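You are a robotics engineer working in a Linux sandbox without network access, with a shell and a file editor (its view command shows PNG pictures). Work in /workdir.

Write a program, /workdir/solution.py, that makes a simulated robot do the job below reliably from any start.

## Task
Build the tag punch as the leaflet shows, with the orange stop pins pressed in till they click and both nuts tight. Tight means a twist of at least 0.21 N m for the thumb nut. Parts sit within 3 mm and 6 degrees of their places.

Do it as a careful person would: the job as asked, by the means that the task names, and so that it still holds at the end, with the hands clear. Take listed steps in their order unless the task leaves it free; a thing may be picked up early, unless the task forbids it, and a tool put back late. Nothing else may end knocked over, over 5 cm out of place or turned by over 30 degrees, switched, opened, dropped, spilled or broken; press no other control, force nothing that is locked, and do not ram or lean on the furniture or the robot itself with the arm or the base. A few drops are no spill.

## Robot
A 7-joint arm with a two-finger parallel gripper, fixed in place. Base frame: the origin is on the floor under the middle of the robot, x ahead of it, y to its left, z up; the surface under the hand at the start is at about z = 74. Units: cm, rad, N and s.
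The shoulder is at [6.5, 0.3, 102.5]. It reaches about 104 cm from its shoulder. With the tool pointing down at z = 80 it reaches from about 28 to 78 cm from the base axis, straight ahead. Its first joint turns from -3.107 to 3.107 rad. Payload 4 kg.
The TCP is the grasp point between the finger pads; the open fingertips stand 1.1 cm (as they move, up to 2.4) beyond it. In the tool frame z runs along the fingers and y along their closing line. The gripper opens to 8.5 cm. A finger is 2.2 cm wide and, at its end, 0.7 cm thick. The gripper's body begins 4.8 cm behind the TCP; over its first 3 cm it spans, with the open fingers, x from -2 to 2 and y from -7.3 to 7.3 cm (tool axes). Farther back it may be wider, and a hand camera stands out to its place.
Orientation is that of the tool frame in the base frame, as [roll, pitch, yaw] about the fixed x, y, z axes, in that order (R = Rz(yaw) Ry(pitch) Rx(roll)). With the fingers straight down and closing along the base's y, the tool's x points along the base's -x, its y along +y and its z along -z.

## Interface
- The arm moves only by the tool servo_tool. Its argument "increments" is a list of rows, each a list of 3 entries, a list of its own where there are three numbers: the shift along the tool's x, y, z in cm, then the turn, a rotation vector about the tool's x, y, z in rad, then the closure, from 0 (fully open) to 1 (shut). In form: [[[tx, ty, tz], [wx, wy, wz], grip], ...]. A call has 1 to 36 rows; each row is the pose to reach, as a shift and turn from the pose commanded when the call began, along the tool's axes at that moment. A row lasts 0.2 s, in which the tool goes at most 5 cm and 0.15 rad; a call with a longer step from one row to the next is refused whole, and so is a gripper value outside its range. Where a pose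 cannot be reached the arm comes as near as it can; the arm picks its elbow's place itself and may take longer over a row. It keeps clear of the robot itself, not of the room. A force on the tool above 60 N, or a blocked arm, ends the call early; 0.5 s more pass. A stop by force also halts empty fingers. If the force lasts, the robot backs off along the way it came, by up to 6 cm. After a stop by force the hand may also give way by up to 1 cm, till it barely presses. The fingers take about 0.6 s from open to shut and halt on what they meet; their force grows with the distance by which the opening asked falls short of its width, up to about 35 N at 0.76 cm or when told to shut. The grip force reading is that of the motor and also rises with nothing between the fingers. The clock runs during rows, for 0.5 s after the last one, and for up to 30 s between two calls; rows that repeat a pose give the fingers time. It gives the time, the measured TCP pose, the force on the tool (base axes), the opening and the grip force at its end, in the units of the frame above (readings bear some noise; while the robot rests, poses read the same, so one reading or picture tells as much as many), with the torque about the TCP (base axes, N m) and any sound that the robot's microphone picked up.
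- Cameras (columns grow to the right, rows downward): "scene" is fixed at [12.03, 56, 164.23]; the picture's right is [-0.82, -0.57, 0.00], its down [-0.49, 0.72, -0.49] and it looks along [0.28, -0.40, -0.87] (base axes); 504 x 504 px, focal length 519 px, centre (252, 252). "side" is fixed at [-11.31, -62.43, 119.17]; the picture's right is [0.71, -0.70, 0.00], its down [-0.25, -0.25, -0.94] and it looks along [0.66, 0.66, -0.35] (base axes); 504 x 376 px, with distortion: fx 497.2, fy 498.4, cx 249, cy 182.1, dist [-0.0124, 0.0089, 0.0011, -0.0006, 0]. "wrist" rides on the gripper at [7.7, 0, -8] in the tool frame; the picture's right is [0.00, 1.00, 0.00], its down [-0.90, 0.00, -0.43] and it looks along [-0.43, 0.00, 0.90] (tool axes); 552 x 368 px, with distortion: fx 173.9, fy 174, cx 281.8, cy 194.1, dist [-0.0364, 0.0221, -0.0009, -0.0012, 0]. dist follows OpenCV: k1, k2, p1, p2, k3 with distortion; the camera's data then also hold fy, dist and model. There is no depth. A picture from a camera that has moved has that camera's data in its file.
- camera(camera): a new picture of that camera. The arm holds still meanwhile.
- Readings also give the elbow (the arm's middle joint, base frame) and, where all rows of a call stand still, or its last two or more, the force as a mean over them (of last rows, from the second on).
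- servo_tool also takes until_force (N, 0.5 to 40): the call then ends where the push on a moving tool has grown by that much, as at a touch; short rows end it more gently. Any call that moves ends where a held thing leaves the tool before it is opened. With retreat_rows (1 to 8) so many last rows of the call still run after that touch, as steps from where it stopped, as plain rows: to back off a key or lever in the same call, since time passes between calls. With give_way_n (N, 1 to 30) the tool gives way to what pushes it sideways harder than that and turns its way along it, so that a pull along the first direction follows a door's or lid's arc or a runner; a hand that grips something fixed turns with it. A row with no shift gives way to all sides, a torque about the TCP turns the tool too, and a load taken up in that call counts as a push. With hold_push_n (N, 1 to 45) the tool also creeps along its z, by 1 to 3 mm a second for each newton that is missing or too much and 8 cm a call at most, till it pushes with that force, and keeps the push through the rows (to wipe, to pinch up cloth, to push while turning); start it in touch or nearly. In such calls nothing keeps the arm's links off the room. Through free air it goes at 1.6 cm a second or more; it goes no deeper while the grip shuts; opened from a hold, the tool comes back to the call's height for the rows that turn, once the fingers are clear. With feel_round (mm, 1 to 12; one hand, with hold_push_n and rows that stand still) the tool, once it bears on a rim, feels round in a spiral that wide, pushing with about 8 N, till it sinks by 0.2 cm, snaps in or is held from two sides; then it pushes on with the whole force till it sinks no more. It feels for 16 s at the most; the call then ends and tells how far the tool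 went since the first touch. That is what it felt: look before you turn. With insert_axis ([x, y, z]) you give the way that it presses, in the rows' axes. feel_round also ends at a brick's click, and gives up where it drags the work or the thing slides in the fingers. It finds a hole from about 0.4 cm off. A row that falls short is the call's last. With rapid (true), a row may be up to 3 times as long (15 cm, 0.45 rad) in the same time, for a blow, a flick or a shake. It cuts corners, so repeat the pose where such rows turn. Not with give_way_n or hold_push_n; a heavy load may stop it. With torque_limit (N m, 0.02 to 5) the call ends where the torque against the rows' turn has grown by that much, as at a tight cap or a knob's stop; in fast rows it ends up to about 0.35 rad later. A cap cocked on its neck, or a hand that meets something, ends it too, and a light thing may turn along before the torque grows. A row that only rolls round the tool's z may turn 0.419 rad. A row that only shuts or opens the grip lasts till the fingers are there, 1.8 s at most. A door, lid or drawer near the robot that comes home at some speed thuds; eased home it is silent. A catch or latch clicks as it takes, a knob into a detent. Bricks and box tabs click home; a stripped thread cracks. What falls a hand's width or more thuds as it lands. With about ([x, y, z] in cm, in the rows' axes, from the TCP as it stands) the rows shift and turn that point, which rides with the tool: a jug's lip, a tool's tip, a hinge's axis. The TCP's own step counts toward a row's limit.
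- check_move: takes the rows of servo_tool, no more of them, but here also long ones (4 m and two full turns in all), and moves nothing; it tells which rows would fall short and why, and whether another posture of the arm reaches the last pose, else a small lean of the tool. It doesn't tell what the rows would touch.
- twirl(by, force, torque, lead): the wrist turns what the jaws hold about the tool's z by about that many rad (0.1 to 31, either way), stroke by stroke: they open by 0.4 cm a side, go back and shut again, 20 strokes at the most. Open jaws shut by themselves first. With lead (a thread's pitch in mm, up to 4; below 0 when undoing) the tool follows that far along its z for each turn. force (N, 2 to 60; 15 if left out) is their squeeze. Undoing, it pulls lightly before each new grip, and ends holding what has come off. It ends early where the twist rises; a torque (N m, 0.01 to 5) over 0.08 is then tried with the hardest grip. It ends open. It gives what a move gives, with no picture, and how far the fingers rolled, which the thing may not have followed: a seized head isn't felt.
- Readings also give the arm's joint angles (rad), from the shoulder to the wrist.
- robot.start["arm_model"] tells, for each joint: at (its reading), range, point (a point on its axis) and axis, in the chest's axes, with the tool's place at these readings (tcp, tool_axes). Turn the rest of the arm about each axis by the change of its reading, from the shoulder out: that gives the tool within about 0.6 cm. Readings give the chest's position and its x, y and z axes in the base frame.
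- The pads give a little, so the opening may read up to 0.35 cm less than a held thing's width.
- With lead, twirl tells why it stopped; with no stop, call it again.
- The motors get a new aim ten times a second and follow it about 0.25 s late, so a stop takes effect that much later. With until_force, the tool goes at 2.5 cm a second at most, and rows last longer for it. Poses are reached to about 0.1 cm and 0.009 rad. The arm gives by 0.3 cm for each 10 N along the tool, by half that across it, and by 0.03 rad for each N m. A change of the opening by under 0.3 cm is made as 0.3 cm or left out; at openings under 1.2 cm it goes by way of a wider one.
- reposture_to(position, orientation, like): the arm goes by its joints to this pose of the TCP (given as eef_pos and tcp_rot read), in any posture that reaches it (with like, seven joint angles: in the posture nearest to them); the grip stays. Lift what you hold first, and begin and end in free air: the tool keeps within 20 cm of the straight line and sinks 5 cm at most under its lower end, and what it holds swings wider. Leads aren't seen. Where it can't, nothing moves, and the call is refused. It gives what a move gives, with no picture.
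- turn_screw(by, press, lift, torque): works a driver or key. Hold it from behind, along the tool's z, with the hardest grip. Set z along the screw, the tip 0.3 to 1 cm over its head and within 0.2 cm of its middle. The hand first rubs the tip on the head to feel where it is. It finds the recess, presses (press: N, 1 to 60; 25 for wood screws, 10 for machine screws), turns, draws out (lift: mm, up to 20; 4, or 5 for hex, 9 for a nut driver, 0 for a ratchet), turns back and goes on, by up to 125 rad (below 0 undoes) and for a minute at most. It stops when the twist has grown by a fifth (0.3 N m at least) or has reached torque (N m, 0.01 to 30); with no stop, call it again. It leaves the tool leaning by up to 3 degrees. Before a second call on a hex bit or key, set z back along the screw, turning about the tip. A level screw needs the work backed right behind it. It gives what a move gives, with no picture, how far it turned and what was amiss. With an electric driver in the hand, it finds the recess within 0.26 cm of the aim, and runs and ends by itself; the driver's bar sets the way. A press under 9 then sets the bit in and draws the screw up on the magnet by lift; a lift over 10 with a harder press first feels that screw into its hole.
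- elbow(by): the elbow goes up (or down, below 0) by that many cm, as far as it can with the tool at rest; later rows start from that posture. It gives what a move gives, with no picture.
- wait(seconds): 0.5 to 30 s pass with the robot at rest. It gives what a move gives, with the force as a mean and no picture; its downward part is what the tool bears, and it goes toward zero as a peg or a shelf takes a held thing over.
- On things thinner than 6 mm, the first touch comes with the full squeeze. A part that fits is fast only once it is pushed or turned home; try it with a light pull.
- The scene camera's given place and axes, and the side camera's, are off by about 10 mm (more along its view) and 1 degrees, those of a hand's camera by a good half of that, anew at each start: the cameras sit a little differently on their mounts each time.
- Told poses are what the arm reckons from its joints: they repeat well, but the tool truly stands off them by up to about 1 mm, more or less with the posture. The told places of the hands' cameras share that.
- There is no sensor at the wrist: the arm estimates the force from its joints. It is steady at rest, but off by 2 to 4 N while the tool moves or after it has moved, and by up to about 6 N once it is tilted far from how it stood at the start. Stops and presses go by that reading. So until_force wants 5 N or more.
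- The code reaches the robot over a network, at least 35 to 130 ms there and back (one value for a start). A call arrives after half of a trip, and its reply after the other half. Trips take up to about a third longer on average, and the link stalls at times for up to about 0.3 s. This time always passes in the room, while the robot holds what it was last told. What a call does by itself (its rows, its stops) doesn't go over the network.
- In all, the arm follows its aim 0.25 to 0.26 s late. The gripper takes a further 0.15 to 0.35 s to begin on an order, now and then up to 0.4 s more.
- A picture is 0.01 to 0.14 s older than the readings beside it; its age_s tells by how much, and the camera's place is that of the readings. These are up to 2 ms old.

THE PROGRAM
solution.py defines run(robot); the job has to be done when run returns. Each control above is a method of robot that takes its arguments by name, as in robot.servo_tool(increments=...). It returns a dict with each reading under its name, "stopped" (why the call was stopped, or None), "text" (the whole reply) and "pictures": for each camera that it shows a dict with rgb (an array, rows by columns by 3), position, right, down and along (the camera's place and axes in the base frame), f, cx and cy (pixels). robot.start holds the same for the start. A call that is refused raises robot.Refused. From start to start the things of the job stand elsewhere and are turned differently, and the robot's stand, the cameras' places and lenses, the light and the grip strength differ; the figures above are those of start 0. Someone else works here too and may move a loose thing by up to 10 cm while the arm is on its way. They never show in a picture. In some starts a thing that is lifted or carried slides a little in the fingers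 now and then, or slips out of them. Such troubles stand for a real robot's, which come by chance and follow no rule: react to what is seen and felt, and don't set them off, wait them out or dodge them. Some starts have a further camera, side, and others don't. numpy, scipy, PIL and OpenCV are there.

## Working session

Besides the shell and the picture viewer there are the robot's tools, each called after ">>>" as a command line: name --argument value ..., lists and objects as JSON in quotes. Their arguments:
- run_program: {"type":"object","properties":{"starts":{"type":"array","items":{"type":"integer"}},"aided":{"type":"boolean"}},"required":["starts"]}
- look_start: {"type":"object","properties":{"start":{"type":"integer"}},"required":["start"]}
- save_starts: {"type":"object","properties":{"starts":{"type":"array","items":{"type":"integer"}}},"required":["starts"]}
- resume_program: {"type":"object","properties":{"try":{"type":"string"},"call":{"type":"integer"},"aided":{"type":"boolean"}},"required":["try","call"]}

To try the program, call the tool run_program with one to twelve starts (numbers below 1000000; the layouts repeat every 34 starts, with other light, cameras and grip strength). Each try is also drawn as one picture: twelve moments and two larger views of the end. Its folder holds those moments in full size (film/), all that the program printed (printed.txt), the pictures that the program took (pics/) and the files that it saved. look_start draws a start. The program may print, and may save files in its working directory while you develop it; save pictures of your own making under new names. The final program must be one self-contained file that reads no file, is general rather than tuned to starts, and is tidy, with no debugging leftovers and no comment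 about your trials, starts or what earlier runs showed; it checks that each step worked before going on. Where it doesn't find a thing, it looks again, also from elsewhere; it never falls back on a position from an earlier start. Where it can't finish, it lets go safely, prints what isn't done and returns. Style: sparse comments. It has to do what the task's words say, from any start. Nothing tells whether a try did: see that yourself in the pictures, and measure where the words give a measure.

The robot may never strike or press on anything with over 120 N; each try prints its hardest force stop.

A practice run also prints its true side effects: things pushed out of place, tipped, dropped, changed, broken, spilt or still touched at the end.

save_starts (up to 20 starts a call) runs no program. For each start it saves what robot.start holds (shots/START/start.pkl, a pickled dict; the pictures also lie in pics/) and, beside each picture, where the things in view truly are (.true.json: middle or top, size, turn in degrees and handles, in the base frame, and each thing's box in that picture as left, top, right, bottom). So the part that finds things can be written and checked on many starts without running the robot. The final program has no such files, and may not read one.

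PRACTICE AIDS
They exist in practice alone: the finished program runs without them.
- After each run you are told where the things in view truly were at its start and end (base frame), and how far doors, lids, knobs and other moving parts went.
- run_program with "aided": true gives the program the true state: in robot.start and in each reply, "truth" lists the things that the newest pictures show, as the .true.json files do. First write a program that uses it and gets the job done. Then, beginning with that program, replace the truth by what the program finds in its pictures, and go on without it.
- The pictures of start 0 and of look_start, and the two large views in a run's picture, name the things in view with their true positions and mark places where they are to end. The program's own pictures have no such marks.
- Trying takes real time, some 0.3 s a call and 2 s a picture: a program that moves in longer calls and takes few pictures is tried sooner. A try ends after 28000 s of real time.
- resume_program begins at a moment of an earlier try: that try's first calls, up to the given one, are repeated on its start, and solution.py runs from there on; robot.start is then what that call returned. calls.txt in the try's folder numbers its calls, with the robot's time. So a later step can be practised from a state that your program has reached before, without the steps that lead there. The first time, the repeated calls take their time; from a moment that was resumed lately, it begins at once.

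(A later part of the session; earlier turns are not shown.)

```bash
cd /workdir; head -c 1800 runs/026_start50/log.txt; echo; for s in 38 40 47 52 57 59 39 43; do echo "== $s"; grep -oE '^[a-z ]+ t[0-9]+ #[0-9]+|INJECT [0-9]+|SETBACK #[0-9]+ [a-z ]+|set down at' runs/026_start$s/log.txt | awk '/INJECT/{printf "\n%s %s:",last,$0; next} /SETBACK/{sub(/SETBACK/,""); printf " |%s",$0; next} /set down/{printf " (set down)"; next} !/recover/{last=$0}'; echo; done
```

```text
recover t0 #0 base [0.6, 0.37, 0.38, 0.38, 0.23, 0.27, 0.18, 0.19, 0.28, 0.29] [50.312 -1.13  74.008] 2.975

  SETBACK #22 the base is not to be seen []

recover t27 #22 base [0.49, 0.34, 0.33, 0.32, 0.31, 0.32, 0.28, 0.26, 0.18, 0.18] [50.442 -1.499 74.008] 2.97

  SETBACK #44 the base is not to be seen []

recover t61 #44 base [0.58, 0.33, 0.36, 0.36, 0.28, 0.31, 0.25, 0.32, 0.2, 0.17] [50.274 -1.38  74.006] 2.973

  SETBACK #66 the base is not to be seen []

recover t95 #66 base [0.59, 0.38, 0.38, 0.35, 0.24, 0.23, 0.29, 0.29, 0.24, 0.27] [50.336 -1.117 74.007] 2.977

  SETBACK #88 the base is not to be seen []

recover t129 #88 base [0.51, 0.33, 0.34, 0.38, 0.27, 0.34, 0.27, 0.26, 0.25, 0.28] [50.238 -1.647 74.007] 2.963

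  SETBACK #110 the base is not to be seen []

recover t163 #110 base [0.55, 0.37, 0.36, 0.35, 0.26, 0.3, 0.26, 0.33, 0.28, 0.29] [50.263 -1.244 74.006] 2.976

  SETBACK #132 the base is not to be seen []

recover t194 #132 base [0.6, 0.38, 0.39, 0.43, 0.27, 0.22, 0.28, 0.28, 0.22, 0.23] [50.314 -1.247 74.008] 2.974

  SETBACK #154 the base is not to be seen []

recover t225 #154 base [0.49, 0.35, 0.31, 0.29, 0.28, 0.28, 0.23, 0.26, 0.23, 0.19] [50.293 -1.679 74.008] 2.963

  SETBACK #176 the base is not to be seen []

END real 308 s, calls 177

== 38

die button t44 #30 INJECT 10: | #44 the die button slipped out of the fingers 
stop pin t401 #240 INJECT 20: | #252 the stop pin slipped out of the fingers 
hole punch t764 #494 INJECT 7: | #506 the hole punch slipped out of the fingers 
hole punch t971 #614 INJECT 23: | #626 the hole punch slipped out of the fingers  | #673 the hole punch is not where it was seen  | #723 there is no place to set the hole punch down  | #725 there is no place to set the hole punch down  | #726 there is no place to set the hole punch down  | #727 there is no place to set the hole punch down  | #728 there is no place to set the hole punch down  | #729 there is no place to set the hole punch down 
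== 40

stop pin t212 #140 INJECT 14: | #152 the stop pin slipped out of the fingers  | #192 no stop pin lies where the fingers can take it  | #287 a stop pin is nowhere to be seen  | #384 a stop pin is nowhere to be seen  | #480 a stop pin is nowhere to be seen  | #575 a stop pin is nowhere to be seen  | #615 no stop pin lies where the fingers can take it  | #704 a stop pin is nowhere to be seen 
== 47
 | #45 the die button slipped out of the fingers 
die plate t329 #221 INJECT 21: | #233 the die plate slipped out of the fingers 
hole punch t656 #443 INJECT 18: | #455 the hole punch slipped out of the fingers  | #538 the fingers did not get the hole punch 
hole punch t880 #569 INJECT 6: | #589 the hole punch slipped out of the fingers  (set down) | #639 the arm stopped on its way  (set down) | #641 the arm stopped on its way  (set down) | #804 a hole punch is nowhere to be seen  | #863 the hole punch slipped out of the fingers  | #958 a hole punch is nowhere to be seen  | #1010 the hole punch slipped out of the fingers  (set down) | #1108 the head plate slipped out of the fingers 
thumb nut t2192 #1260 INJECT 12: | #1272 the thumb nut slipped out of the fingers 
== 52

die button t90 #54 INJECT 4: | #65 the die button slipped out of the fingers 
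hole punch t602 #407 INJECT 25: | #419 the hole punch slipped out of the fingers  | #528 the head plate slipped out of the fingers 
== 57

die button t123 #76 INJECT 24: | #88 the die button slipped out of the fingers 
stop pin t196 #119 INJECT 8: | #131 the stop pin slipped out of the fingers 
die plate t407 #256 INJECT 19: | #268 the die plate slipped out of the fingers  | #382 the spacer collar slipped out of the fingers 
thumb nut t1148 #687 INJECT 4: | #698 the thumb nut slipped out of the fingers 
== 59

stop pin t146 #103 INJECT 24: | #115 the stop pin slipped out of the fingers 
stripper plate t381 #264 INJECT 7: | #276 the stripper plate slipped out of the fingers 
rubber spring t514 #340 INJECT 14: | #352 the rubber spring slipped out of the fingers  | #432 no rubber spring lies where the fingers can take it  | #472 no rubber spring lies where the fingers can take it  | #512 no rubber spring lies where the fingers can take it  | #552 no rubber spring lies where the fingers can take it  | #593 no rubber spring lies where the fingers can take it  | #634 no rubber spring lies where the fingers can take it  | #677 no rubber spring lies where the fingers can take it  | #717 no rubber spring lies where the fingers can take it 
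== 39
 | #228 the spacer collar is not where it was seen 
rubber spring t509 #339 INJECT 16: | #351 the rubber spring slipped out of the fingers 
thumb nut t949 #609 INJECT 23:
== 43
 | #44 the die button slipped out of the fingers 
stop pin t298 #183 INJECT 10: | #195 the stop pin slipped out of the fingers 
stop pin t443 #269 INJECT 10: (set down) | #281 the stop pin slipped out of the fingers  | #332 the stop pin slipped out of the fingers  (set down)
spacer collar t792 #463 INJECT 18: | #475 the spacer collar slipped out of the fingers 
hole punch t1169 #666 INJECT 18: | #678 the hole punch slipped out of the fingers 
hole punch t1340 #760 INJECT 24: | #773 the arm stopped short of its aim  | #774 the hole punch slipped out of the fingers  (set down) (set down) | #922 the fingers met something on the way to the hole punch  (set down) | #1046 the fingers met something on the way to the hole punch  (set down) | #1171 the hole punch is not where it was seen  (set down) | #1275 the hole punch slipped out of the fingers  | #1339 the hole punch did not go in  (set down) | #1402 there is no place to set the hole punch down 
```

View /workdir/runs/026_start50/film.png

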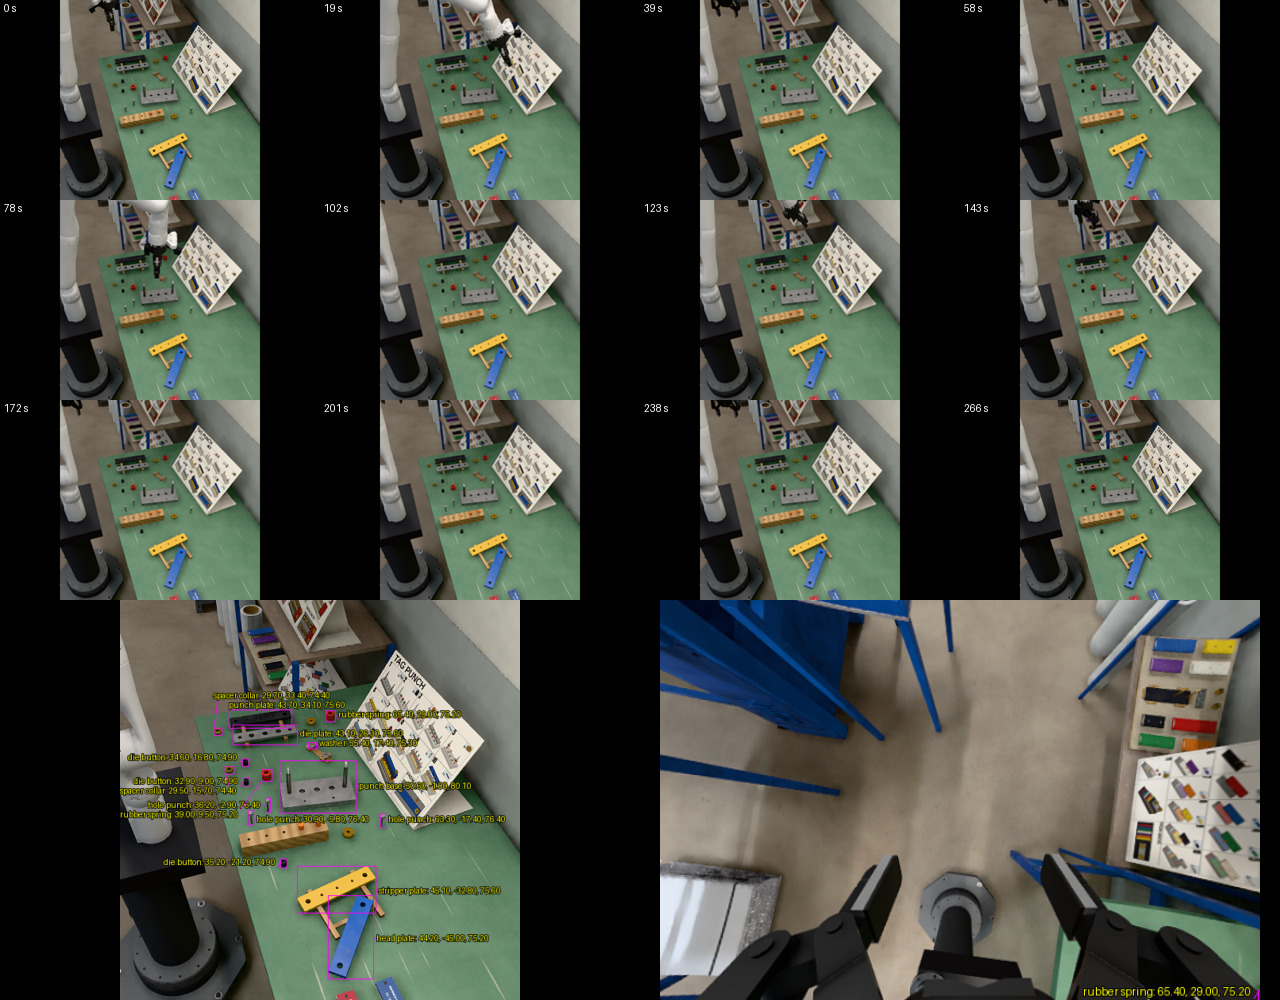

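```bash
cd /workdir && wc -l src/*.py && cat src/10_geometry.py src/15_parts.py src/20_arm.py
```

```text
  185 src/10_geometry.py
  163 src/15_parts.py
  165 src/20_arm.py
  171 src/30_vision.py
  150 src/40_plan.py
  261 src/45_bench.py
   32 src/50_room.py
  161 src/55_grips.py
  451 src/60_job.py
 1739 total
"""Builds the tag punch: finds the parts with the hand camera, then fits them in the leaflet's order."""
from dataclasses import dataclass
from functools import cached_property

import cv2
import numpy as np
from scipy.spatial.transform import Rotation

TABLE = 74.0
UP = np.array([0.0, 0.0, 1.0])


class Setback(Exception):
    """A step did not work out; the text says what was seen or felt."""

    def __init__(self, text, hand=None):
        super().__init__(text)
        self.hand = hand  # the pose that the hand could not get to, if that was the trouble


# ---------------------------------------------------------------- geometry

def wrap(angle):
    return (angle + np.pi) % (2 * np.pi) - np.pi


def turn(vector):
    return cv2.Rodrigues(np.asarray(vector, float))[0]


def turn_of(matrix):
    return Rotation.from_matrix(matrix).as_rotvec()


def unit(vector):
    return vector / np.maximum(np.linalg.norm(vector, axis=-1, keepdims=True), 1e-9)


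def flat(angle):
    return np.array([np.cos(angle), np.sin(angle), 0.0])


def apart(a, b):
    return float(np.hypot(a[0] - b[0], a[1] - b[1]))


class Pose:
    def __init__(self, p=(0, 0, 0), R=None):
        self.p = np.array(p, float)
        self.R = np.eye(3) if R is None else np.array(R, float)

    def __mul__(self, other):
        return Pose(self.at(other.p), self.R @ other.R)

    def at(self, points):
        return np.asarray(points, float) @ self.R.T + self.p

    def local(self, points):
        return (np.asarray(points, float) - self.p) @ self.R

    def inverse(self):
        return Pose(-self.p @ self.R, self.R.T)

    def moved(self, shift):
        return Pose(self.p + shift, self.R)

    def raised(self, by):
        return self.moved(by * UP)

    @property
    def yaw(self):
        return float(np.arctan2(self.R[1, 0], self.R[0, 0]))

    @property
    def tilt(self):
        return float(np.arccos(np.clip(abs(self.R[2, 2]), 0, 1)))


def angle_between(a, b):
    return float(np.arccos(np.clip((np.trace(a.R.T @ b.R) - 1) / 2, -1, 1)))


def level(p, yaw=0.0):
    return Pose(p, turn(yaw * UP))


def between(a, b, step):
    spin = turn_of(a.R.T @ b.R)
    n = int(max(1, np.ceil(np.linalg.norm(b.p - a.p) / step), np.ceil(np.linalg.norm(spin) / 0.14)))
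    return [Pose(a.p + (b.p - a.p) * k / n, a.R @ turn(spin * k / n)) for k in range(1, n + 1)]


def hand_axes(heading, lean=0.0):
    """Fingers down, the camera on the side of heading; lean swings the fingers toward that side."""
    return turn(heading * UP) @ np.diag([1.0, -1.0, -1.0]) @ turn([0, lean, 0])


@dataclass
class Solid:
    """A box, or a drum about its z axis."""
    frame: Pose
    half: np.ndarray
    round: bool = False

    def placed(self, pose):
        return Solid(pose * self.frame, self.half, self.round)

    def distance(self, points):
        d = np.abs(self.frame.local(points))
        if self.round:
            d = np.stack([np.hypot(d[..., 0], d[..., 1]) - self.half[0], d[..., 2] - self.half[2]], -1)
        else:
            d = d - self.half
        return np.linalg.norm(np.maximum(d, 0), axis=-1) + np.minimum(d.max(-1), 0)

    def entry(self, points, eye, swell):
        """How much of the way from eye to each point lies before the solid."""
        half, origin = self.half + swell, self.frame.local(eye)
        ray = self.frame.local(points) - origin
        ray[np.abs(ray) < 1e-9] = 1e-9
        a, b = (-half - origin) / ray, (half - origin) / ray
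        enter, leave = np.minimum(a, b).max(1), np.maximum(a, b).min(1)
        if self.round:
            square = (ray[:, :2] ** 2).sum(1)
            middle = -(ray[:, :2] @ origin[:2]) / square
            chord = np.sqrt(np.maximum(middle ** 2 - (origin[:2] @ origin[:2] - half[0] ** 2) / square, 0))
            enter, leave = np.maximum(enter, middle - chord), np.minimum(leave, middle + chord)
        return np.where((enter < leave) & (leave > 0), enter, 1.0)

    def skin(self, spacing):
        """Points spread over the surface."""
        counts = np.ceil(2 * self.half / spacing).astype(int) + 1
        if self.round:
            counts[:2] = max(counts[0], 5)
        grid = np.stack(np.meshgrid(*[np.linspace(-1, 1, n) for n in counts]), -1).reshape(-1, 3)
        grid = grid[np.abs(grid).max(1) > 0.999]
        if self.round:
            grid[:, :2] = unit(grid[:, :2]) * np.abs(grid[:, :2]).max(1, keepdims=True)
        return self.frame.at(grid * self.half)


def box(x, y, z):
    spans = np.sort(np.array([x, y, z], float))
    return Solid(Pose(spans.mean(1)), np.diff(spans).ravel() / 2)


def drum(radius, low, high, x=0.0, y=0.0):
    return Solid(Pose((x, y, (low + high) / 2)), np.array([radius, radius, (high - low) / 2]), True)


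def lowest(solids, pose):
    """The height of the lowest corner of these solids when their frame is at pose."""
    return min(pose.at(solid.frame.p)[2] - np.abs(pose.R[2] @ solid.frame.R) @ solid.half for solid in solids)


def free_way(points, eye, solids, swell):
    way = np.ones(len(points))
    for solid in solids:
        way = np.minimum(way, solid.entry(points, eye, swell))
    return way


def hidden(points, eye, solids, swell):
    return free_way(points, eye, solids, swell) < 1


def finger_reach(opening):
    """How far the fingertips stand beyond the TCP; they swing on a parallel linkage."""
    return float(np.sqrt(5.715 ** 2 - (opening / 2 - 0.5) ** 2) - 3.27)


def finger_solids(opening):
    tip, gap = finger_reach(opening), opening / 2
    solids = [box((-1.95, 1.95), (-7.2, 7.2), (-10.4, -5.2))]
    for s in (-1, 1):
        solids += [box((-1.1, 1.1), (s * gap, s * (gap + 0.72)), (tip - 3.8, tip)),
                   box((-0.8, 0.8), (s * gap, s * (gap + 1.35)), (tip - 3.8, tip - 0.5)),
                   box((-1.5, 1.5), (s * gap, s * (gap + 3.2)), (tip - 5.2, tip - 3.7)),
                   box((-1.95, 1.95), (s * min(gap, 1.0), s * min(gap + 4.5, 7.4)), (tip - 7.6, tip - 5.0))]
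    return solids


HAND_BODY = [drum(3.9, -16, -10.2), drum(4.7, -34, -16), box((-5.6, -1.9), (-1.8, 1.8), (-12.6, -8.6)),
             box((6.4, 10.1), (-1.6, 1.6), (-12, -8.2)), box((3.7, 6.5), (-0.8, 0.8), (-12.5, -10)),
             box((3.7, 8.3), (-4.7, 4.7), (-17.6, -13.3))]


# ---------------------------------------------------------------- the parts

def circle(x, y, z, radius):
    a = np.linspace(0, 2 * np.pi, int(14 + 16 * radius), endpoint=False)
    return (np.c_[x + radius * np.cos(a), y + radius * np.sin(a), z + 0 * a], np.c_[-np.sin(a), np.cos(a), 0 * a])


def stroke(a, b):
    a, b = np.array(a, float), np.array(b, float)
    n = int(np.ceil(np.linalg.norm(b - a) / 0.35))
    return a + np.outer((np.arange(n) + 0.5) / n, b - a), np.tile(unit(b - a), (n, 1))


@dataclass(eq=False)
class Kind:
    """A part's shape, from the middle of its underside. The first solid is the one that is gripped."""
    name: str
    colour: str
    solids: list
    holes: list = ()
    plain: bool = False  # top and sides look alike, so that only the outline shows well
    stand: float = 0.0  # height of the rack or block that it is laid out on
    grip: float = 0.15  # height of the fingertips above its underside
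    squeeze: float = 9.0
    slope: float = 0.0

    def __post_init__(self):
        self.body = self.solids[0]
        self.round = self.body.round
        self.width = 2 * self.body.half[1]
        self.centre = self.body.frame.p
        self.height = self.centre[2] + self.body.half[2]
        self.reversible = len(self.solids) == 1
        self.flip = Pose(2 * self.centre, turn([np.pi, 0, 0]))

    def lying(self, yaw=0.0):
        """The pose of a round part on its side, its middle over the origin. A punch leans on its tip."""
        return level(self.width / 2 * UP, yaw) * Pose(R=turn([0, np.pi / 2 - self.slope, 0])) * Pose(-self.centre)

    def edges(self, eye):
        """Points and tangents of the edges that show best from eye, in the part's own frame."""
        side = 1 if eye[2] > self.centre[2] else -1
        face = self.centre[2] + side * self.body.half[2]
        sidelong = self.round and abs(unit(eye - self.centre)[2]) < 0.55
        curves = [circle(x, y, face, radius) for x, y, radius in self.holes if not sidelong]
        for solid in self.solids:
            (x, y, z), (a, b, c) = solid.frame.p, solid.half
            near, far = z + side * c, z - side * c
            if solid.round:
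                toward = np.arctan2(eye[1] - y, eye[0] - x)
                spread = np.arccos(min(1.0, a / max(apart(eye, (x, y)), 1e-6)))
                points, tangents = circle(x, y, near, a)
                facing = (points - (x, y, near)) @ flat(toward) > a * np.cos(spread)
                rim = facing != (side * (eye[2] - near) > 0) if sidelong else slice(None)
                curves.append((points[rim], tangents[rim]))
                if self.plain or c > 3 * a or sidelong:
                    flanks = [np.array([x, y, 0]) + a * flat(toward + s * spread) for s in (-1, 1)]
                    curves += [stroke(p + near * UP, p + far * UP) for p in flanks if spread > 0.5]
                    curves.append((points[facing] + (far - near) * UP, tangents[facing]))
            else:
                corners = np.array([(a, b), (-a, b), (-a, -b), (a, -b), (a, b)]) + (x, y)
                facing = [eye[1] > y + b, eye[0] < x - a, eye[1] < y - b, eye[0] > x + a]
                for p, q, faces in zip(corners, corners[1:], facing):
                    at = far if self.plain and faces else near
                    curves.append(stroke((*p, at), (*q, at)))
        points, tangents = (np.vstack(part) for part in zip(*curves))
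        shown = ~hidden(points, eye, self.solids, -0.03)
        return points[shown], tangents[shown]


POSTS = (-7.8, 7.8)
POCKETS = (-4.2, 0.0, 4.2)
PIN_HOLES = ((-4.0, 3.7), (4.0, 3.7))
BASE_TOP, POST_TOP, NUT_TIGHT, STUD_TOP = 2.2, 9.9, 10.35, 12.15
LEAD = 0.125


def ring(name, colour, radius, height, bore, **more):
    return Kind(name, colour, [drum(radius, 0, height)], [(0, 0, bore)], **more)


def plate(name, colour, height, bore=None, **more):
    holes = [(x, 0, 0.64) for x in POSTS] + [(x, 0, bore) for x in POCKETS if bore]
    return Kind(name, colour, [box((-9.7, 9.7), (-2, 2), (0, height))], holes, stand=1.2, **more)


BASE = Kind("base", "other", [box((-10, 10), (-4.0, 5.2), (0, BASE_TOP))]
            + [drum(0.6, BASE_TOP, POST_TOP - 0.25, x) for x in POSTS]
            + [drum(0.29, STUD_TOP - 0.1, STUD_TOP, x) for x in POSTS],
            [(x, 0, 0.84) for x in POCKETS] + [(x, y, 0.33) for x, y in PIN_HOLES])
STUDS = [drum(0.4, POST_TOP - 0.25, STUD_TOP, x) for x in POSTS]
BUTTON = Kind("die button", "black", [drum(0.79, 0.03, 1.76)], [(0, 0, 0.37)], plain=True, grip=0.75)
COLLAR = ring("spacer collar", "yellow", 1.17, 0.8, 0.67, grip=0.12)
SPRING = Kind("rubber spring", "red", [drum(1.38, 0.15, 2.3)], [(0, 0, 0.62)], plain=True, grip=0.5, squeeze=0.65)
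WASHER = ring("washer", "grey", 1.17, 0.4, 0.46, stand=1.1, grip=-0.25)
NUT = ring("thumb nut", "yellow", 1.46, 1.5, 0.47, grip=0.3)
PIN = Kind("stop pin", "orange", [drum(0.69, 0.8, 2.6), drum(0.28, 0, 0.8)], plain=True, stand=3.6, grip=1.25)
PUNCH = Kind("hole punch", "grey", [drum(0.62, 3.9, 4.75), drum(0.25, 0, 3.9)], grip=3.95, slope=0.097)
# On its side the polished punch mirrors the table, so that only its upper part shows.
GLINT = Kind("hole punch", "grey", [drum(0.46, 3.9, 4.75), drum(0.18, 0, 3.9)])
DIE_PLATE = plate("die plate", "grey", 0.8, 0.86)
STRIPPER = plate("stripper plate", "yellow", 0.8, 0.36)
PUNCH_PLATE = plate("punch plate", "black", 0.8, 0.32, plain=True)
HEAD_PLATE = plate("head plate", "blue", 1.2, grip=0.3)
BLOCK = Kind("pin block", "timber", [box((-11.1, 11.1), (-2.2, 2.2), (0, 4.4))])
STAND = Kind("washer stand", "timber", [box((-5, 5), (-1, 1), (0, 0.4))]
             + [box((x - 0.7, x + 0.7), (-1.8, 1.8), (0, 1.1)) for x in (-3, 3)])
HOLDERS = {PIN: BLOCK, WASHER: STAND}
LEAFLET = Kind("leaflet", "white", [box((-21, 21), (0, 29.7), (-0.3, 0))])


@dataclass(eq=False)
class Thing:
    kind: Kind
    pose: Pose
    views: tuple = ()  # the close pictures in which it was made out, if it had to be searched for

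    @property
    def solids(self):
        return [solid.placed(self.pose) for solid in self.kind.solids]

    @property
    def middle(self):
        return self.pose.at(self.kind.centre)

    @property
    def fallen(self):
        return self.kind.round and self.pose.R[2, 2] < 0.999

    @property
    def faint(self):
        return self.kind is PUNCH and self.pose.tilt > 1


@dataclass(eq=False)
class Seat:
    """A part's place in the base's frame."""
    kind: Kind
    x: float
    y: float
    z: float
    gates: tuple  # heights at which it may catch on its way down
    catch: float  # how far off it may be and still go in
    drop: float = 0.0  # the last of the way, where the fingers cannot follow

    def pose(self, z, spin=0.0):
        return level((self.x, self.y, z), spin)


ON_POSTS = (STUD_TOP, POST_TOP)
SEATS = [*[Seat(BUTTON, x, 0, 1.2, (BASE_TOP,), 0.05, 0.42) for x in POCKETS],
         *[Seat(PIN, x, y, 1.4, (BASE_TOP,), 0.09) for x, y in PIN_HOLES],
         Seat(DIE_PLATE, 0, 0, 2.2, (*ON_POSTS, 3.0), 0.08),
         *[Seat(COLLAR, x, 0, 3.0, ON_POSTS, 0.1, 2.1) for x in POSTS],
         Seat(STRIPPER, 0, 0, 3.8, ON_POSTS, 0.08),
         *[Seat(SPRING, x, 0, 4.6, ON_POSTS, 0.1, 0.15) for x in POSTS],
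         Seat(PUNCH_PLATE, 0, 0, 7.0, ON_POSTS, 0.08),
         *[Seat(PUNCH, x, 0, 4.0, (7.8, 4.6), 0.08, 0.1) for x in POCKETS],
         Seat(HEAD_PLATE, 0, 0, 8.8, ON_POSTS, 0.08),
         *[Seat(WASHER, x, 0, 10.0, (STUD_TOP,), 0.1, 0.45) for x in POSTS],
         *[Seat(NUT, x, 0, 11.07, (STUD_TOP,), 0.1) for x in POSTS]]


# ---------------------------------------------------------------- the arm

class Arm:
    """Moves the tool in base coordinates and keeps the arm in its elbow-up posture."""
    UPPER, FORE, HAND = 42.08, 31.43, 30.95
    MOST_TWIST = 2.75

    def __init__(self, robot):
        self.robot = robot
        self.shoulder = np.array(robot.start["chest position"]) + [*robot.start["arm_model"]["point"][0][:2], 0]
        self.clicked = False
        self.read(robot.start)
        self.aim = self.pose
        self.closure = float(np.clip(1 - self.opening / 8.5, 0, 1))

    def read(self, reply):
        self.reply = reply
        self.pose = Pose(reply["eef_pos"], Rotation.from_euler("xyz", reply["tcp_rot"]).as_matrix())
        self.opening = reply["opening"]
        self.force = np.array(reply["wrist_force"])
        self.joints = reply["joint angles"]
        self.clicked |= any(line.startswith("heard") and ("snap" in line or "click" in line)
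                            for line in reply["text"].lower().splitlines())

    def polar(self, p):
        d = np.asarray(p)[:2] - self.shoulder[:2]
        return float(np.arctan2(d[1], d[0])), float(np.hypot(*d))

    def point(self, azimuth, radius, z):
        return np.array([*(self.shoulder + radius * flat(azimuth))[:2], z])

    def twist(self, pose):
        return wrap(pose.yaw - self.polar(pose.p)[0])

    def stretch(self, pose):
        return float(np.linalg.norm(pose.p - self.HAND * pose.R[:, 2] - self.shoulder))

    def reaches(self, pose):
        if not (25.2 < self.stretch(pose) < 72.3 and abs(self.twist(pose)) < self.MOST_TWIST - pose.tilt):
            return False
        if pose.tilt < 0.35:
            return True
        azimuth, shoulder, _, elbow = self.posture(pose)[:4]
        fingers = pose.R[:, 2] @ turn(azimuth * UP) @ turn([0, shoulder + elbow, 0])
        return -0.33 < fingers[2] < 0.97 and abs(np.arctan2(fingers[1], fingers[0])) < 1.9

    def drawn_in(self, pose):
        """The pose, shifted toward or away from the shoulder till the arm reaches it."""
        outward = flat(self.polar(pose.p)[0])
        for _ in range(80):
            stretch = self.stretch(pose)
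            if 25.2 < stretch < 72.3:
                break
            pose = pose.moved(outward * (0.5 if stretch < 50 else -0.5))
        return pose

    def posture(self, pose):
        wrist = pose.p - self.HAND * pose.R[:, 2]
        azimuth, radius = self.polar(wrist)
        d = np.clip(self.stretch(pose), 24.5, 73.4)
        elbow = np.arccos((d * d - self.UPPER ** 2 - self.FORE ** 2) / (2 * self.UPPER * self.FORE))
        shoulder = np.arctan2(radius, wrist[2] - self.shoulder[2]) - np.arcsin(self.FORE * np.sin(elbow) / d)
        return [azimuth, shoulder, 0.0, elbow, 0.0, np.pi - shoulder - elbow, self.twist(pose)]

    def unwind(self, pose):
        self.read(self.robot.reposture_to(position=pose.p.tolist(), like=[float(q) for q in self.posture(pose)],
                                          orientation=Rotation.from_matrix(pose.R).as_euler("xyz").tolist()))
        self.aim = pose

    def follow(self, poses, touching=False, **options):
        """Runs one row per pose; tells whether the last one was reached."""
        while poses:
            rows = []
            for pose in poses[:36]:
                spin = turn_of(self.aim.R.T @ pose.R)
                if np.linalg.norm(spin) > 2.8:
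                    break
                rows.append([self.aim.local(pose.p).tolist(), spin.tolist(), self.closure])
            self.read(self.robot.servo_tool(increments=rows, **options))
            self.aim, poses = poses[len(rows) - 1], poses[len(rows):]
            miss, spin = self.pose.p - self.aim.p, turn_of(self.aim.R.T @ self.pose.R)
            if self.reply["stopped"] or "out of reach" in self.reply["text"]:
                self.aim = self.pose
                return False
            if not touching:
                # The commanded pose is not told, so its estimate is drawn toward the measured one.
                far = np.linalg.norm(miss) > 0.15 or np.linalg.norm(spin) > 0.012
                gain = 1.0 if far else 0.15
                self.aim = Pose(self.aim.p + gain * miss, self.aim.R @ turn(gain * spin))
                if np.linalg.norm(miss) > 1.0 or np.linalg.norm(spin) > 0.05:
                    return False
        return True

    def line(self, goal, step=2.5, rest=0, **options):
        return self.follow(between(self.aim, goal, step) + [goal] * rest, **options)

    def move(self, goal, **options):
        if not self.line(goal, **options):
            raise Setback("the arm stopped short of its aim", goal)

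    def ease(self, goal, limit=10, step=0.35):
        """Moves till the goal is reached or something resists; tells which. The force reading can stop it for nothing."""
        start, way = self.aim, unit(goal.p - self.aim.p)
        for _ in range(3):
            before = self.pose
            if not self.line(goal, step, touching=True, until_force=limit):
                self.aim = Pose(start.p + way * ((self.pose.p - start.p) @ way), goal.R)
            if (goal.p - self.pose.p) @ way < 0.15:
                return True
            if np.linalg.norm(self.pose.p - before.p) < 0.15:
                break
        return False

    def press(self, place, most, floor):
        """Pushes down over place till a click, that force or that height. The arm bends aside under load."""
        idle = self.force
        while not self.clicked and self.force[2] - idle[2] < most and self.pose.p[2] > floor:
            x, y, _ = place - self.pose.p + 0.007 * (self.force - idle)
            if not self.line(self.aim.moved((x, y, -0.25)), step=0.1, touching=True) or self.aim.p[2] < floor - 2.6:
                break
            note("<%.2f %.2f %.2f F%s>" % (*(self.pose.p - place), (self.force - idle).round()), end="")  #D

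    def relax(self):
        """Takes the load off whatever the hand bears on."""
        self.line(Pose(self.pose.p, self.aim.R), step=0.5, touching=True)

    def shaft(self, pose, z):
        """Poses from this one up to the height z: straight up as far as the arm reaches, then inward."""
        n = int(np.ceil(max(z - pose.p[2], 0) / 2.5))
        return [pose] + [self.drawn_in(pose.raised((z - pose.p[2]) * k / n)) for k in range(1, n + 1)]

    def arc(self, start, goal):
        """Poses along an arc about the shoulder, the hand turning the way that the last joint allows."""
        def split(pose):
            return (np.array([*self.polar(pose.p), pose.p[2], self.twist(pose)]),
                    turn_of(hand_axes(pose.yaw).T @ pose.R))
        (a, lean_a), (b, lean_b) = split(start), split(goal)
        a[3] = self.joints[6] + wrap(a[3] - self.joints[6])
        d = b - a
        length = np.linalg.norm([d[0] * max(a[1], b[1]), d[1], d[2]])
        n = int(np.ceil(max(1, length / 3.5, (abs(d[0] + d[3]) + np.linalg.norm(lean_b - lean_a)) / 0.135)))
        poses = []
        for k in np.arange(1, n + 1) / n:
            azimuth, radius, z, twist = a + d * k
            axes = hand_axes(azimuth + twist) @ turn(lean_a + (lean_b - lean_a) * k)
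            poses.append(self.drawn_in(Pose(self.point(azimuth, radius, z), axes)))
        return poses

    def run(self, poses):
        rows = []
        for a, b in zip([self.aim] + poses, poses):
            rows += between(a, b, 4.0)
        return self.follow(rows)

    def twirl(self, by):
        """Turns a nut; gives how far, and whether the twist rose to tight."""
        self.read(self.robot.twirl(by=by, force=20, torque=0.3 if by > 0 else 0.45, lead=np.copysign(1.25, by)))
        self.aim = self.pose
        return abs(self.reply["fingers rolled"]), "torque asked" in (self.reply["stopped"] or "")

    def jaws(self, opening):
        self.closure = float(np.clip(1 - opening / 8.5, 0, 1))
        self.follow([self.aim], touching=True)
```

```bash
cd /workdir && cat src/30_vision.py src/40_plan.py
```

```text
# ---------------------------------------------------------------- pictures

class Camera:
    """The hand camera; mount is how it really sits, against its told place."""

    def __init__(self, robot, arm):
        self.robot, self.arm = robot, arm
        self.mount = Pose()
        self.hands = []

    @property
    def to_hand(self):
        """The hand as seen from the camera's told place: a mean, since each pose reading bears some noise."""
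        return Pose(np.mean([hand.p for hand in self.hands], 0), squared(np.mean([hand.R for hand in self.hands], 0)))

    def look(self):
        picture = self.robot.camera(camera="wrist")["pictures"]["wrist"]
        self.hands.append(told_place(picture).inverse() * self.arm.pose)
        return View(picture, self, self.arm.opening)


def squared(matrix):
    u, _, vt = np.linalg.svd(matrix)
    return u @ vt


def told_place(picture):
    return Pose(picture["position"], squared(np.array([picture["right"], picture["down"], picture["along"]]).T))


class View:
    def __init__(self, picture, camera, opening):
        self.camera = camera
        # Blur mixes light, not pixel values, so edges are found in linear light.
        self.light = cv2.GaussianBlur((np.asarray(picture["rgb"], np.float32) / 255) ** 2.2, (0, 0), 0.5)
        self.image = 255 * self.light ** (1 / 2.2)
        self.told = told_place(picture)
        self.hand = self.told * camera.to_hand
        self.fingers = [solid.placed(self.hand) for solid in finger_solids(opening)]
        self.focus = np.array([picture["f"], picture.get("fy", picture["f"])])
        self.centre = np.array([picture["cx"], picture["cy"]]) - 0.5
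        self.dist = np.array(picture.get("dist", np.zeros(5)), float)

    @property
    def eye(self):
        return self.told * self.camera.mount

    @cached_property
    def colours(self):
        return colour_layers(self.light)

    def pixels(self, local):
        depth = np.maximum(local[..., 2], 1e-3)
        x, y = np.clip(local[..., 0] / depth, -3, 3), np.clip(local[..., 1] / depth, -3, 3)
        k1, k2, p1, p2 = self.dist[:4]
        r = x * x + y * y
        bulge = 1 + k1 * r + k2 * r * r
        return np.stack([x * bulge + 2 * p1 * x * y + p2 * (r + 2 * x * x),
                         y * bulge + p1 * (r + 2 * y * y) + 2 * p2 * x * y], -1) * self.focus + self.centre

    def project(self, points):
        return self.pixels(self.eye.local(points))

    def inside(self, pixels, border=2):
        return ((pixels > border) & (pixels < np.array(self.image.shape[1::-1]) - 1 - border)).all(-1)

    def sample(self, pixels, layer=None, smooth=cv2.INTER_LINEAR):
        return cv2.remap(self.image if layer is None else layer, pixels.astype(np.float32), None, smooth)

    def clear_of(self, solids, covers=()):
        """A layer that is 1 where neither the fingers nor these solids show; the covers may hide them."""
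        height, width = self.image.shape[:2]
        pixels = np.stack(np.meshgrid(np.arange(1.5, width, 4), np.arange(1.5, height, 4)), -1)
        rays = np.dstack([(pixels - self.centre) / self.focus, np.ones(pixels.shape[:2])])
        ends = self.eye.at(200 * rays).reshape(-1, 3)
        clear = free_way(ends, self.eye.p, self.fingers + list(solids), 0.3) >= free_way(ends, self.eye.p, covers, 0)
        clear = cv2.resize(clear.reshape(pixels.shape[:2]).astype(np.float32), (width, height))
        return cv2.erode((clear > 0.9).astype(np.float32), np.ones((5, 5)))

    def edges(self, kind, pose, others):
        """The visible edge points of a part, and their normals in the picture."""
        if kind is PUNCH and pose.tilt > 1:
            kind, pose = GLINT, pose.raised(0.16)
        eye = self.eye.p
        points, tangents = kind.edges(pose.local(eye))
        points, tangents = pose.at(points), tangents @ pose.R.T
        pixels = self.project(points)
        shown = self.inside(pixels, 5) & ~hidden(points, eye, self.fingers, 0.1) & ~hidden(points, eye, others, -0.02)
        along = unit(self.project(points + 0.01 * tangents) - pixels)
        return points[shown], (along[:, ::-1] * (1, -1))[shown]

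    def nearest_edges(self, pixels, normals, reach):
        """Offsets along the normals to the best edge within reach, and its contrast."""
        steps = np.arange(-reach - 1, reach + 1.01, 0.25)
        profile = self.sample(pixels[:, None] + steps[:, None] * normals[:, None], self.light, cv2.INTER_CUBIC)
        profile *= 116 / (np.abs(profile).mean(1, keepdims=True) + 0.004) ** 0.55
        slope = np.linalg.norm(profile[:, 4:] - profile[:, :-4], axis=2)
        before, here, after, offsets = slope[:, :-4], slope[:, 2:-2], slope[:, 4:], steps[4:-4]
        peaks = here * (here >= slope[:, 1:-3]) * (here >= slope[:, 3:-1])
        best = np.arange(len(pixels)), np.argmax(np.sqrt(peaks) * np.exp(-0.5 * (offsets / reach) ** 2), 1)
        bend = np.minimum(before[best] - 2 * here[best] + after[best], -1e-6)
        return offsets[best[1]] + 0.5 * np.clip(0.5 * (before[best] - after[best]) / bend, -1, 1), peaks[best]


def nudged(pose, step):
    return pose * Pose(step[:3], turn(step[3:6]))


def align(kind, pose, views, spans, others=()):
    """Shifts a part, by up to these spans, to where its edges match the pictures best."""
    steps = [np.linspace(-span, span, 2 * int(span / 0.1) + 1) for span in spans]
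    shifts = np.stack(np.meshgrid(*steps), -1).reshape(-1, 3)
    score = np.zeros(len(shifts))
    for view in views:
        points, normals = view.edges(kind, pose, others)
        if len(points):
            pixels = view.project(points + shifts[:, None])
            slope = np.linalg.norm(view.sample(pixels + 0.7 * normals) - view.sample(pixels - 0.7 * normals), axis=2)
            score += np.sqrt(np.minimum(slope, 60)).sum(1)
    return pose.moved(shifts[np.argmax(score)])


def likeness(kind, pose, views, others):
    """The share of the part's body that shows its colour."""
    points = pose.at(kind.centre + 0.7 * (kind.body.skin(0.8) - kind.centre))
    shades = []
    for view in views:
        pixels = view.project(points)
        shown = view.inside(pixels) & ~hidden(points, view.eye.p, view.fingers + others, -0.02)
        shades += list(view.sample(pixels[None], view.colours[kind.colour])[0, shown])
    return float(np.mean(shades)) if shades else 0.0


def fit(kind, pose, views, slack, others=(), reaches=(3, 2, 1.5, 1.5), pivot=(0, 0, 0), calibrate=False):
    """Fits a part's edges to the pictures. slack is how far it may shift and turn about pivot, on its own axes.

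    Gives the pose and the share of its edges that the pictures bear out."""
    camera, hinge = views[0].camera, Pose(pivot)
    scale = np.r_[slack, [1.0] * 3 + [0.03] * 3 if calibrate else []]
    start, mount, state, support = pose * hinge, camera.mount, np.zeros(len(scale)), 0.0

    def poses(x):
        x = x * scale
        return nudged(start, x) * hinge.inverse(), nudged(mount, x[6:]) if calibrate else mount

    for reach in reaches:
        pose, camera.mount = poses(state)
        varied = [poses(state + 1e-3 * axis) for axis in np.eye(len(scale))]
        rows = []
        for view in views:
            points, normals = view.edges(kind, pose, others)
            if len(points):
                pixels, own = view.project(points), pose.local(points)
                slopes = [((view.pixels((view.told * m).local(p.at(own))) - pixels) * normals).sum(1) / 1e-3
                          for p, m in varied]
                rows.append(np.column_stack([*view.nearest_edges(pixels, normals, reach), *slopes]))
        if sum(map(len, rows)) < 8:
            return pose, 0.0
        rows = np.vstack(rows)
        offsets, contrast, slopes = rows[:, 0], rows[:, 1], rows[:, 2:]
        step = np.zeros(len(scale))
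        for _ in range(6):
            miss = offsets - slopes @ step
            weight = np.clip((contrast - 5) / 25, 0, 1) / (1 + (miss / (reach / 5)) ** 2) / 0.4 ** 2
            step = np.linalg.solve(slopes.T * weight @ slopes + np.eye(len(scale)), slopes.T * weight @ offsets - state)
        state = state + step
        support = float(np.mean((np.abs(offsets - slopes @ step) < 0.7) & (contrast > 9)))
    pose, camera.mount = poses(state)
    return pose, support


# ---------------------------------------------------------------- finding things by colour

HUES = {"green": (195, 250, 0.04), "yellow": (262, 298, 0.08), "wood": (298, 323, 0.07),
        "orange": (318, 345, 0.11), "red": (343, 375, 0.14), "blue": (100, 165, 0.10)}


def ramp(value, low, high):
    return np.clip((value - low) / (high - low), 0, 1)


def colour_layers(light):
    """How much each pixel is of each colour. The green table top serves as the reference."""
    red, green, blue = light.transpose(2, 0, 1)
    mat = (green > 1.35 * red) & (green > 1.2 * blue) & (green > 0.04)
    reference = np.median(light[mat], 0) if mat.mean() > 0.01 else np.array([0.16, 0.3, 0.19])
    red, green, blue = (((light + 0.002) / reference * (0.52, 1, 0.63)) ** (1 / 2.2)).transpose(2, 0, 1)
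    total = red + green + blue
    a, b = (red - green) / total, (blue - green) / total
    hue, strength = np.degrees(np.arctan2(b, a)), np.hypot(a, b)
    layers = {name: ((hue - low) % 360 < high - low) * ramp(strength, 0.7 * least, 1.3 * least)
              for name, (low, high, least) in HUES.items()}
    layers["grey"] = ramp(strength, 0.075, 0.04) * ramp(total, 1.8, 2.3)
    layers["other"] = 1 - layers["green"]
    layers["timber"] = layers["wood"] + 0.5 * layers["yellow"]
    layers["white"] = ramp(strength, 0.06, 0.04) * ramp(total, 2.6, 3.2)
    layers["black"] = ramp(strength, 0.2, 0.14) * ramp(total + 5 * np.minimum(strength, 0.08), 2.45, 1.85)
    return {name: layer.astype(np.float32) for name, layer in layers.items()}


class Plan:
    """Pictures laid over one another, as maps of a level above the table."""

    def __init__(self, views, middle, span, step, screens=(), covers=()):
        self.step = step
        steps = np.arange(-span, span, step)
        self.cells = np.stack(np.meshgrid(middle[0] + steps, middle[1] + steps, [TABLE]), -1)[:, :, 0]
        self.views = [(view, view.clear_of(screens, covers)) for view in views]

    def layer(self, colour, height):
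        """The share of the pictures that show this colour at each place, and the places that are seen at all."""
        total, weights = np.zeros((2, *self.cells.shape[:2]), np.float32)
        coarse = cv2.resize(self.cells, None, fx=0.25, fy=0.25) + height * UP
        for view, clear in self.views:
            sight = view.eye.p - coarse
            sharp = (sight[..., 2] / np.linalg.norm(sight, axis=2) ** 2) ** 2
            pixels, sharp = (cv2.resize(x.astype(np.float32), total.shape[::-1]) for x in (view.project(coarse), sharp))
            weight = view.sample(pixels, clear) * sharp
            total += weight * view.sample(pixels, view.colours[colour])
            weights += weight
        return total / np.maximum(weights, 1e-9), (weights > 1e-6).astype(np.float32)

    def stencil(self, solids, reach):
        """The distance of nearby cells from the outline of these solids, seen from above."""
        n = int(reach / self.step)
        grid = np.stack(np.meshgrid(*[np.arange(-n, n + 1) * self.step] * 2, [0.0]), -1)[:, :, 0]
        return np.min([solid.distance(grid + solid.frame.p[2] * UP) for solid in solids], 0)

    def table(self):
        """The outline of the green top. Things on it may cut it into pieces, so gaps are bridged."""
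        green = cv2.morphologyEx((self.layer("green", 0)[0] > 0.5).astype(np.uint8), cv2.MORPH_OPEN, np.ones((5, 5)))
        green = cv2.morphologyEx(green, cv2.MORPH_CLOSE, np.ones((31, 31)))
        count, labels, stats, _ = cv2.connectedComponentsWithStats(green)
        if count < 2:
            raise Setback("the table is not in view")
        return cv2.convexHull(self.cells[labels == 1 + np.argmax(stats[1:, cv2.CC_STAT_AREA])][:, :2].astype(np.float32))

    def mask(self, outline):
        out = np.zeros(self.cells.shape[:2], np.uint8)
        cv2.fillConvexPoly(out, np.round((outline - self.cells[0, 0, :2]) / self.step).astype(np.int32), 1)
        return cv2.dilate(out, np.ones((int(1.5 / self.step) | 1,) * 2)) > 0

    def bare_places(self, outline):
        """Places on the table, each with its distance from the nearest thing or edge."""
        green = cv2.blur(self.layer("green", 0.3)[0], (3, 3))
        free = cv2.distanceTransform(((green > 0.6) & self.mask(outline)).astype(np.uint8), cv2.DIST_L2, 5) * self.step
        return [(place, room) for place, room in zip(self.cells[::8, ::8].reshape(-1, 3), free[::8, ::8].ravel()) if room > 4]

    def under(self, things, margin):
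        out = np.zeros(self.cells.shape[:2], bool)
        for thing in things:
            for solid in thing.solids if thing.kind is not LEAFLET else ():
                column, row = (solid.frame.p - self.cells[0, 0])[:2] / self.step
                n = (np.linalg.norm(solid.half) + margin) / self.step + 2
                near = np.s_[max(int(row - n), 0):max(int(row + n), 0), max(int(column - n), 0):max(int(column + n), 0)]
                out[near] |= solid.distance(self.cells[near] + (solid.frame.p[2] - TABLE) * UP) < margin
        return out

    def match(self, kind, rest):
        """Scores each place for a part that lies like rest, at its best yaw: its colour inside the outline, none around."""
        lying = rest.tilt > 1
        colour, seen = self.layer(kind.colour, rest.at(kind.centre)[2] + (0 if kind.plain or lying else kind.body.half[2]))
        colour += 0.5 * (1 - seen)
        best, yaws = np.full(colour.shape, -1.0), np.zeros(colour.shape)
        for yaw in np.arange(0, 2 * np.pi, 0.13) if lying else [0.0] if kind.round else np.arange(0, np.pi, 0.065):
            solids = [solid.placed(level((0, 0, 0), yaw) * rest) for solid in kind.solids]
            gap = self.stencil(solids, kind.body.half[0] + kind.body.half[1] + (3 if kind.round else 1))
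            inside, around = gap < 0, (gap > 0.25) & (gap < 1.1)
            score = cv2.filter2D(colour, -1, (inside / inside.sum() - around / around.sum()).astype(np.float32))
            yaws[score > best] = yaw
            best = np.maximum(best, score)
        return best, yaws

    def peaks(self, kind, rest, allowed, count):
        """The best matching poses among the allowed places, with their scores."""
        score, yaws = self.match(kind, rest)
        score, found = np.where(allowed, score, -1), []
        for _ in range(count):
            at = np.unravel_index(np.argmax(score), score.shape)
            pose = level(self.cells[at], yaws[at]) * rest
            found.append((float(score[at]), pose))
            score[self.under([Thing(kind, pose)], kind.width / 2 + 0.5)] = -1
        return found

    def patches(self, kind, low, high, count):
        """Where patches of a part's colour and size are, the clearest first. The masks say where to look."""
        rests = [Pose(z * UP) for z in np.arange(0, 13.6, 0.5 if kind.round else 1.0)]
        if kind is PUNCH:
            rests = [Pose(z * UP) for z in np.arange(-3, 7.6, 0.5)]
            rests += [kind.lying().moved((1.9, 0, z)) for z in (0, 0.6, 1.2, 2.2, 4.4, 7.8)]
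        found = []
        for rest in rests:
            allowed = low if rest.at(kind.centre)[2] < 6.3 else high
            if allowed.any():
                found += self.peaks(kind, rest, allowed, count)
        kept = []
        for score, pose in sorted(found, key=lambda entry: -entry[0] - 0.15 * entry[1].tilt):
            if score > 0.12 and all(apart(pose.at(kind.centre), other.at(kind.centre)) > 0.6 * kind.width for _, other in kept):
                kept.append((score, pose))
        return kept[:count]

    def leaflets(self):
        """Likely poses of the white card that leans back from a line on the table."""
        slope = Pose(R=turn([1.05, 0, 0]))
        rows = [(y, self.layer("white", slope.at((0, y, 0))[2])[0]) for y in (0.8, 8, 16, 24)]
        rows.append((-1.5, self.layer("other", 0)[0]))
        n, across = int(30 / self.step), np.arange(-24.5, 25)
        found = []
        for yaw in np.arange(0, 2 * np.pi, 0.06):
            score = 0
            for y, layer in rows:
                kernel = np.zeros((2 * n + 1, 2 * n + 1), np.float32)
                points = level((0, 0, 0), yaw).at([(x, y * (0.5 if y > 0 else 1), 0) for x in across])
                column, row = np.round(points[:, :2] / self.step).astype(int).T + n
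                np.add.at(kernel, (row, column), np.where(np.abs(across) < 21, 1 / 42, -1 / 8) if y > 0 else -2 / 50)
                score += cv2.filter2D(layer, -1, kernel, borderType=cv2.BORDER_CONSTANT)
            at = np.unravel_index(np.argmax(score), score.shape)
            found.append((score[at], level(self.cells[at] + 0.5 * UP, yaw) * slope))
        return [pose for _, pose in sorted(found, key=lambda entry: -entry[0])[:12]]
```

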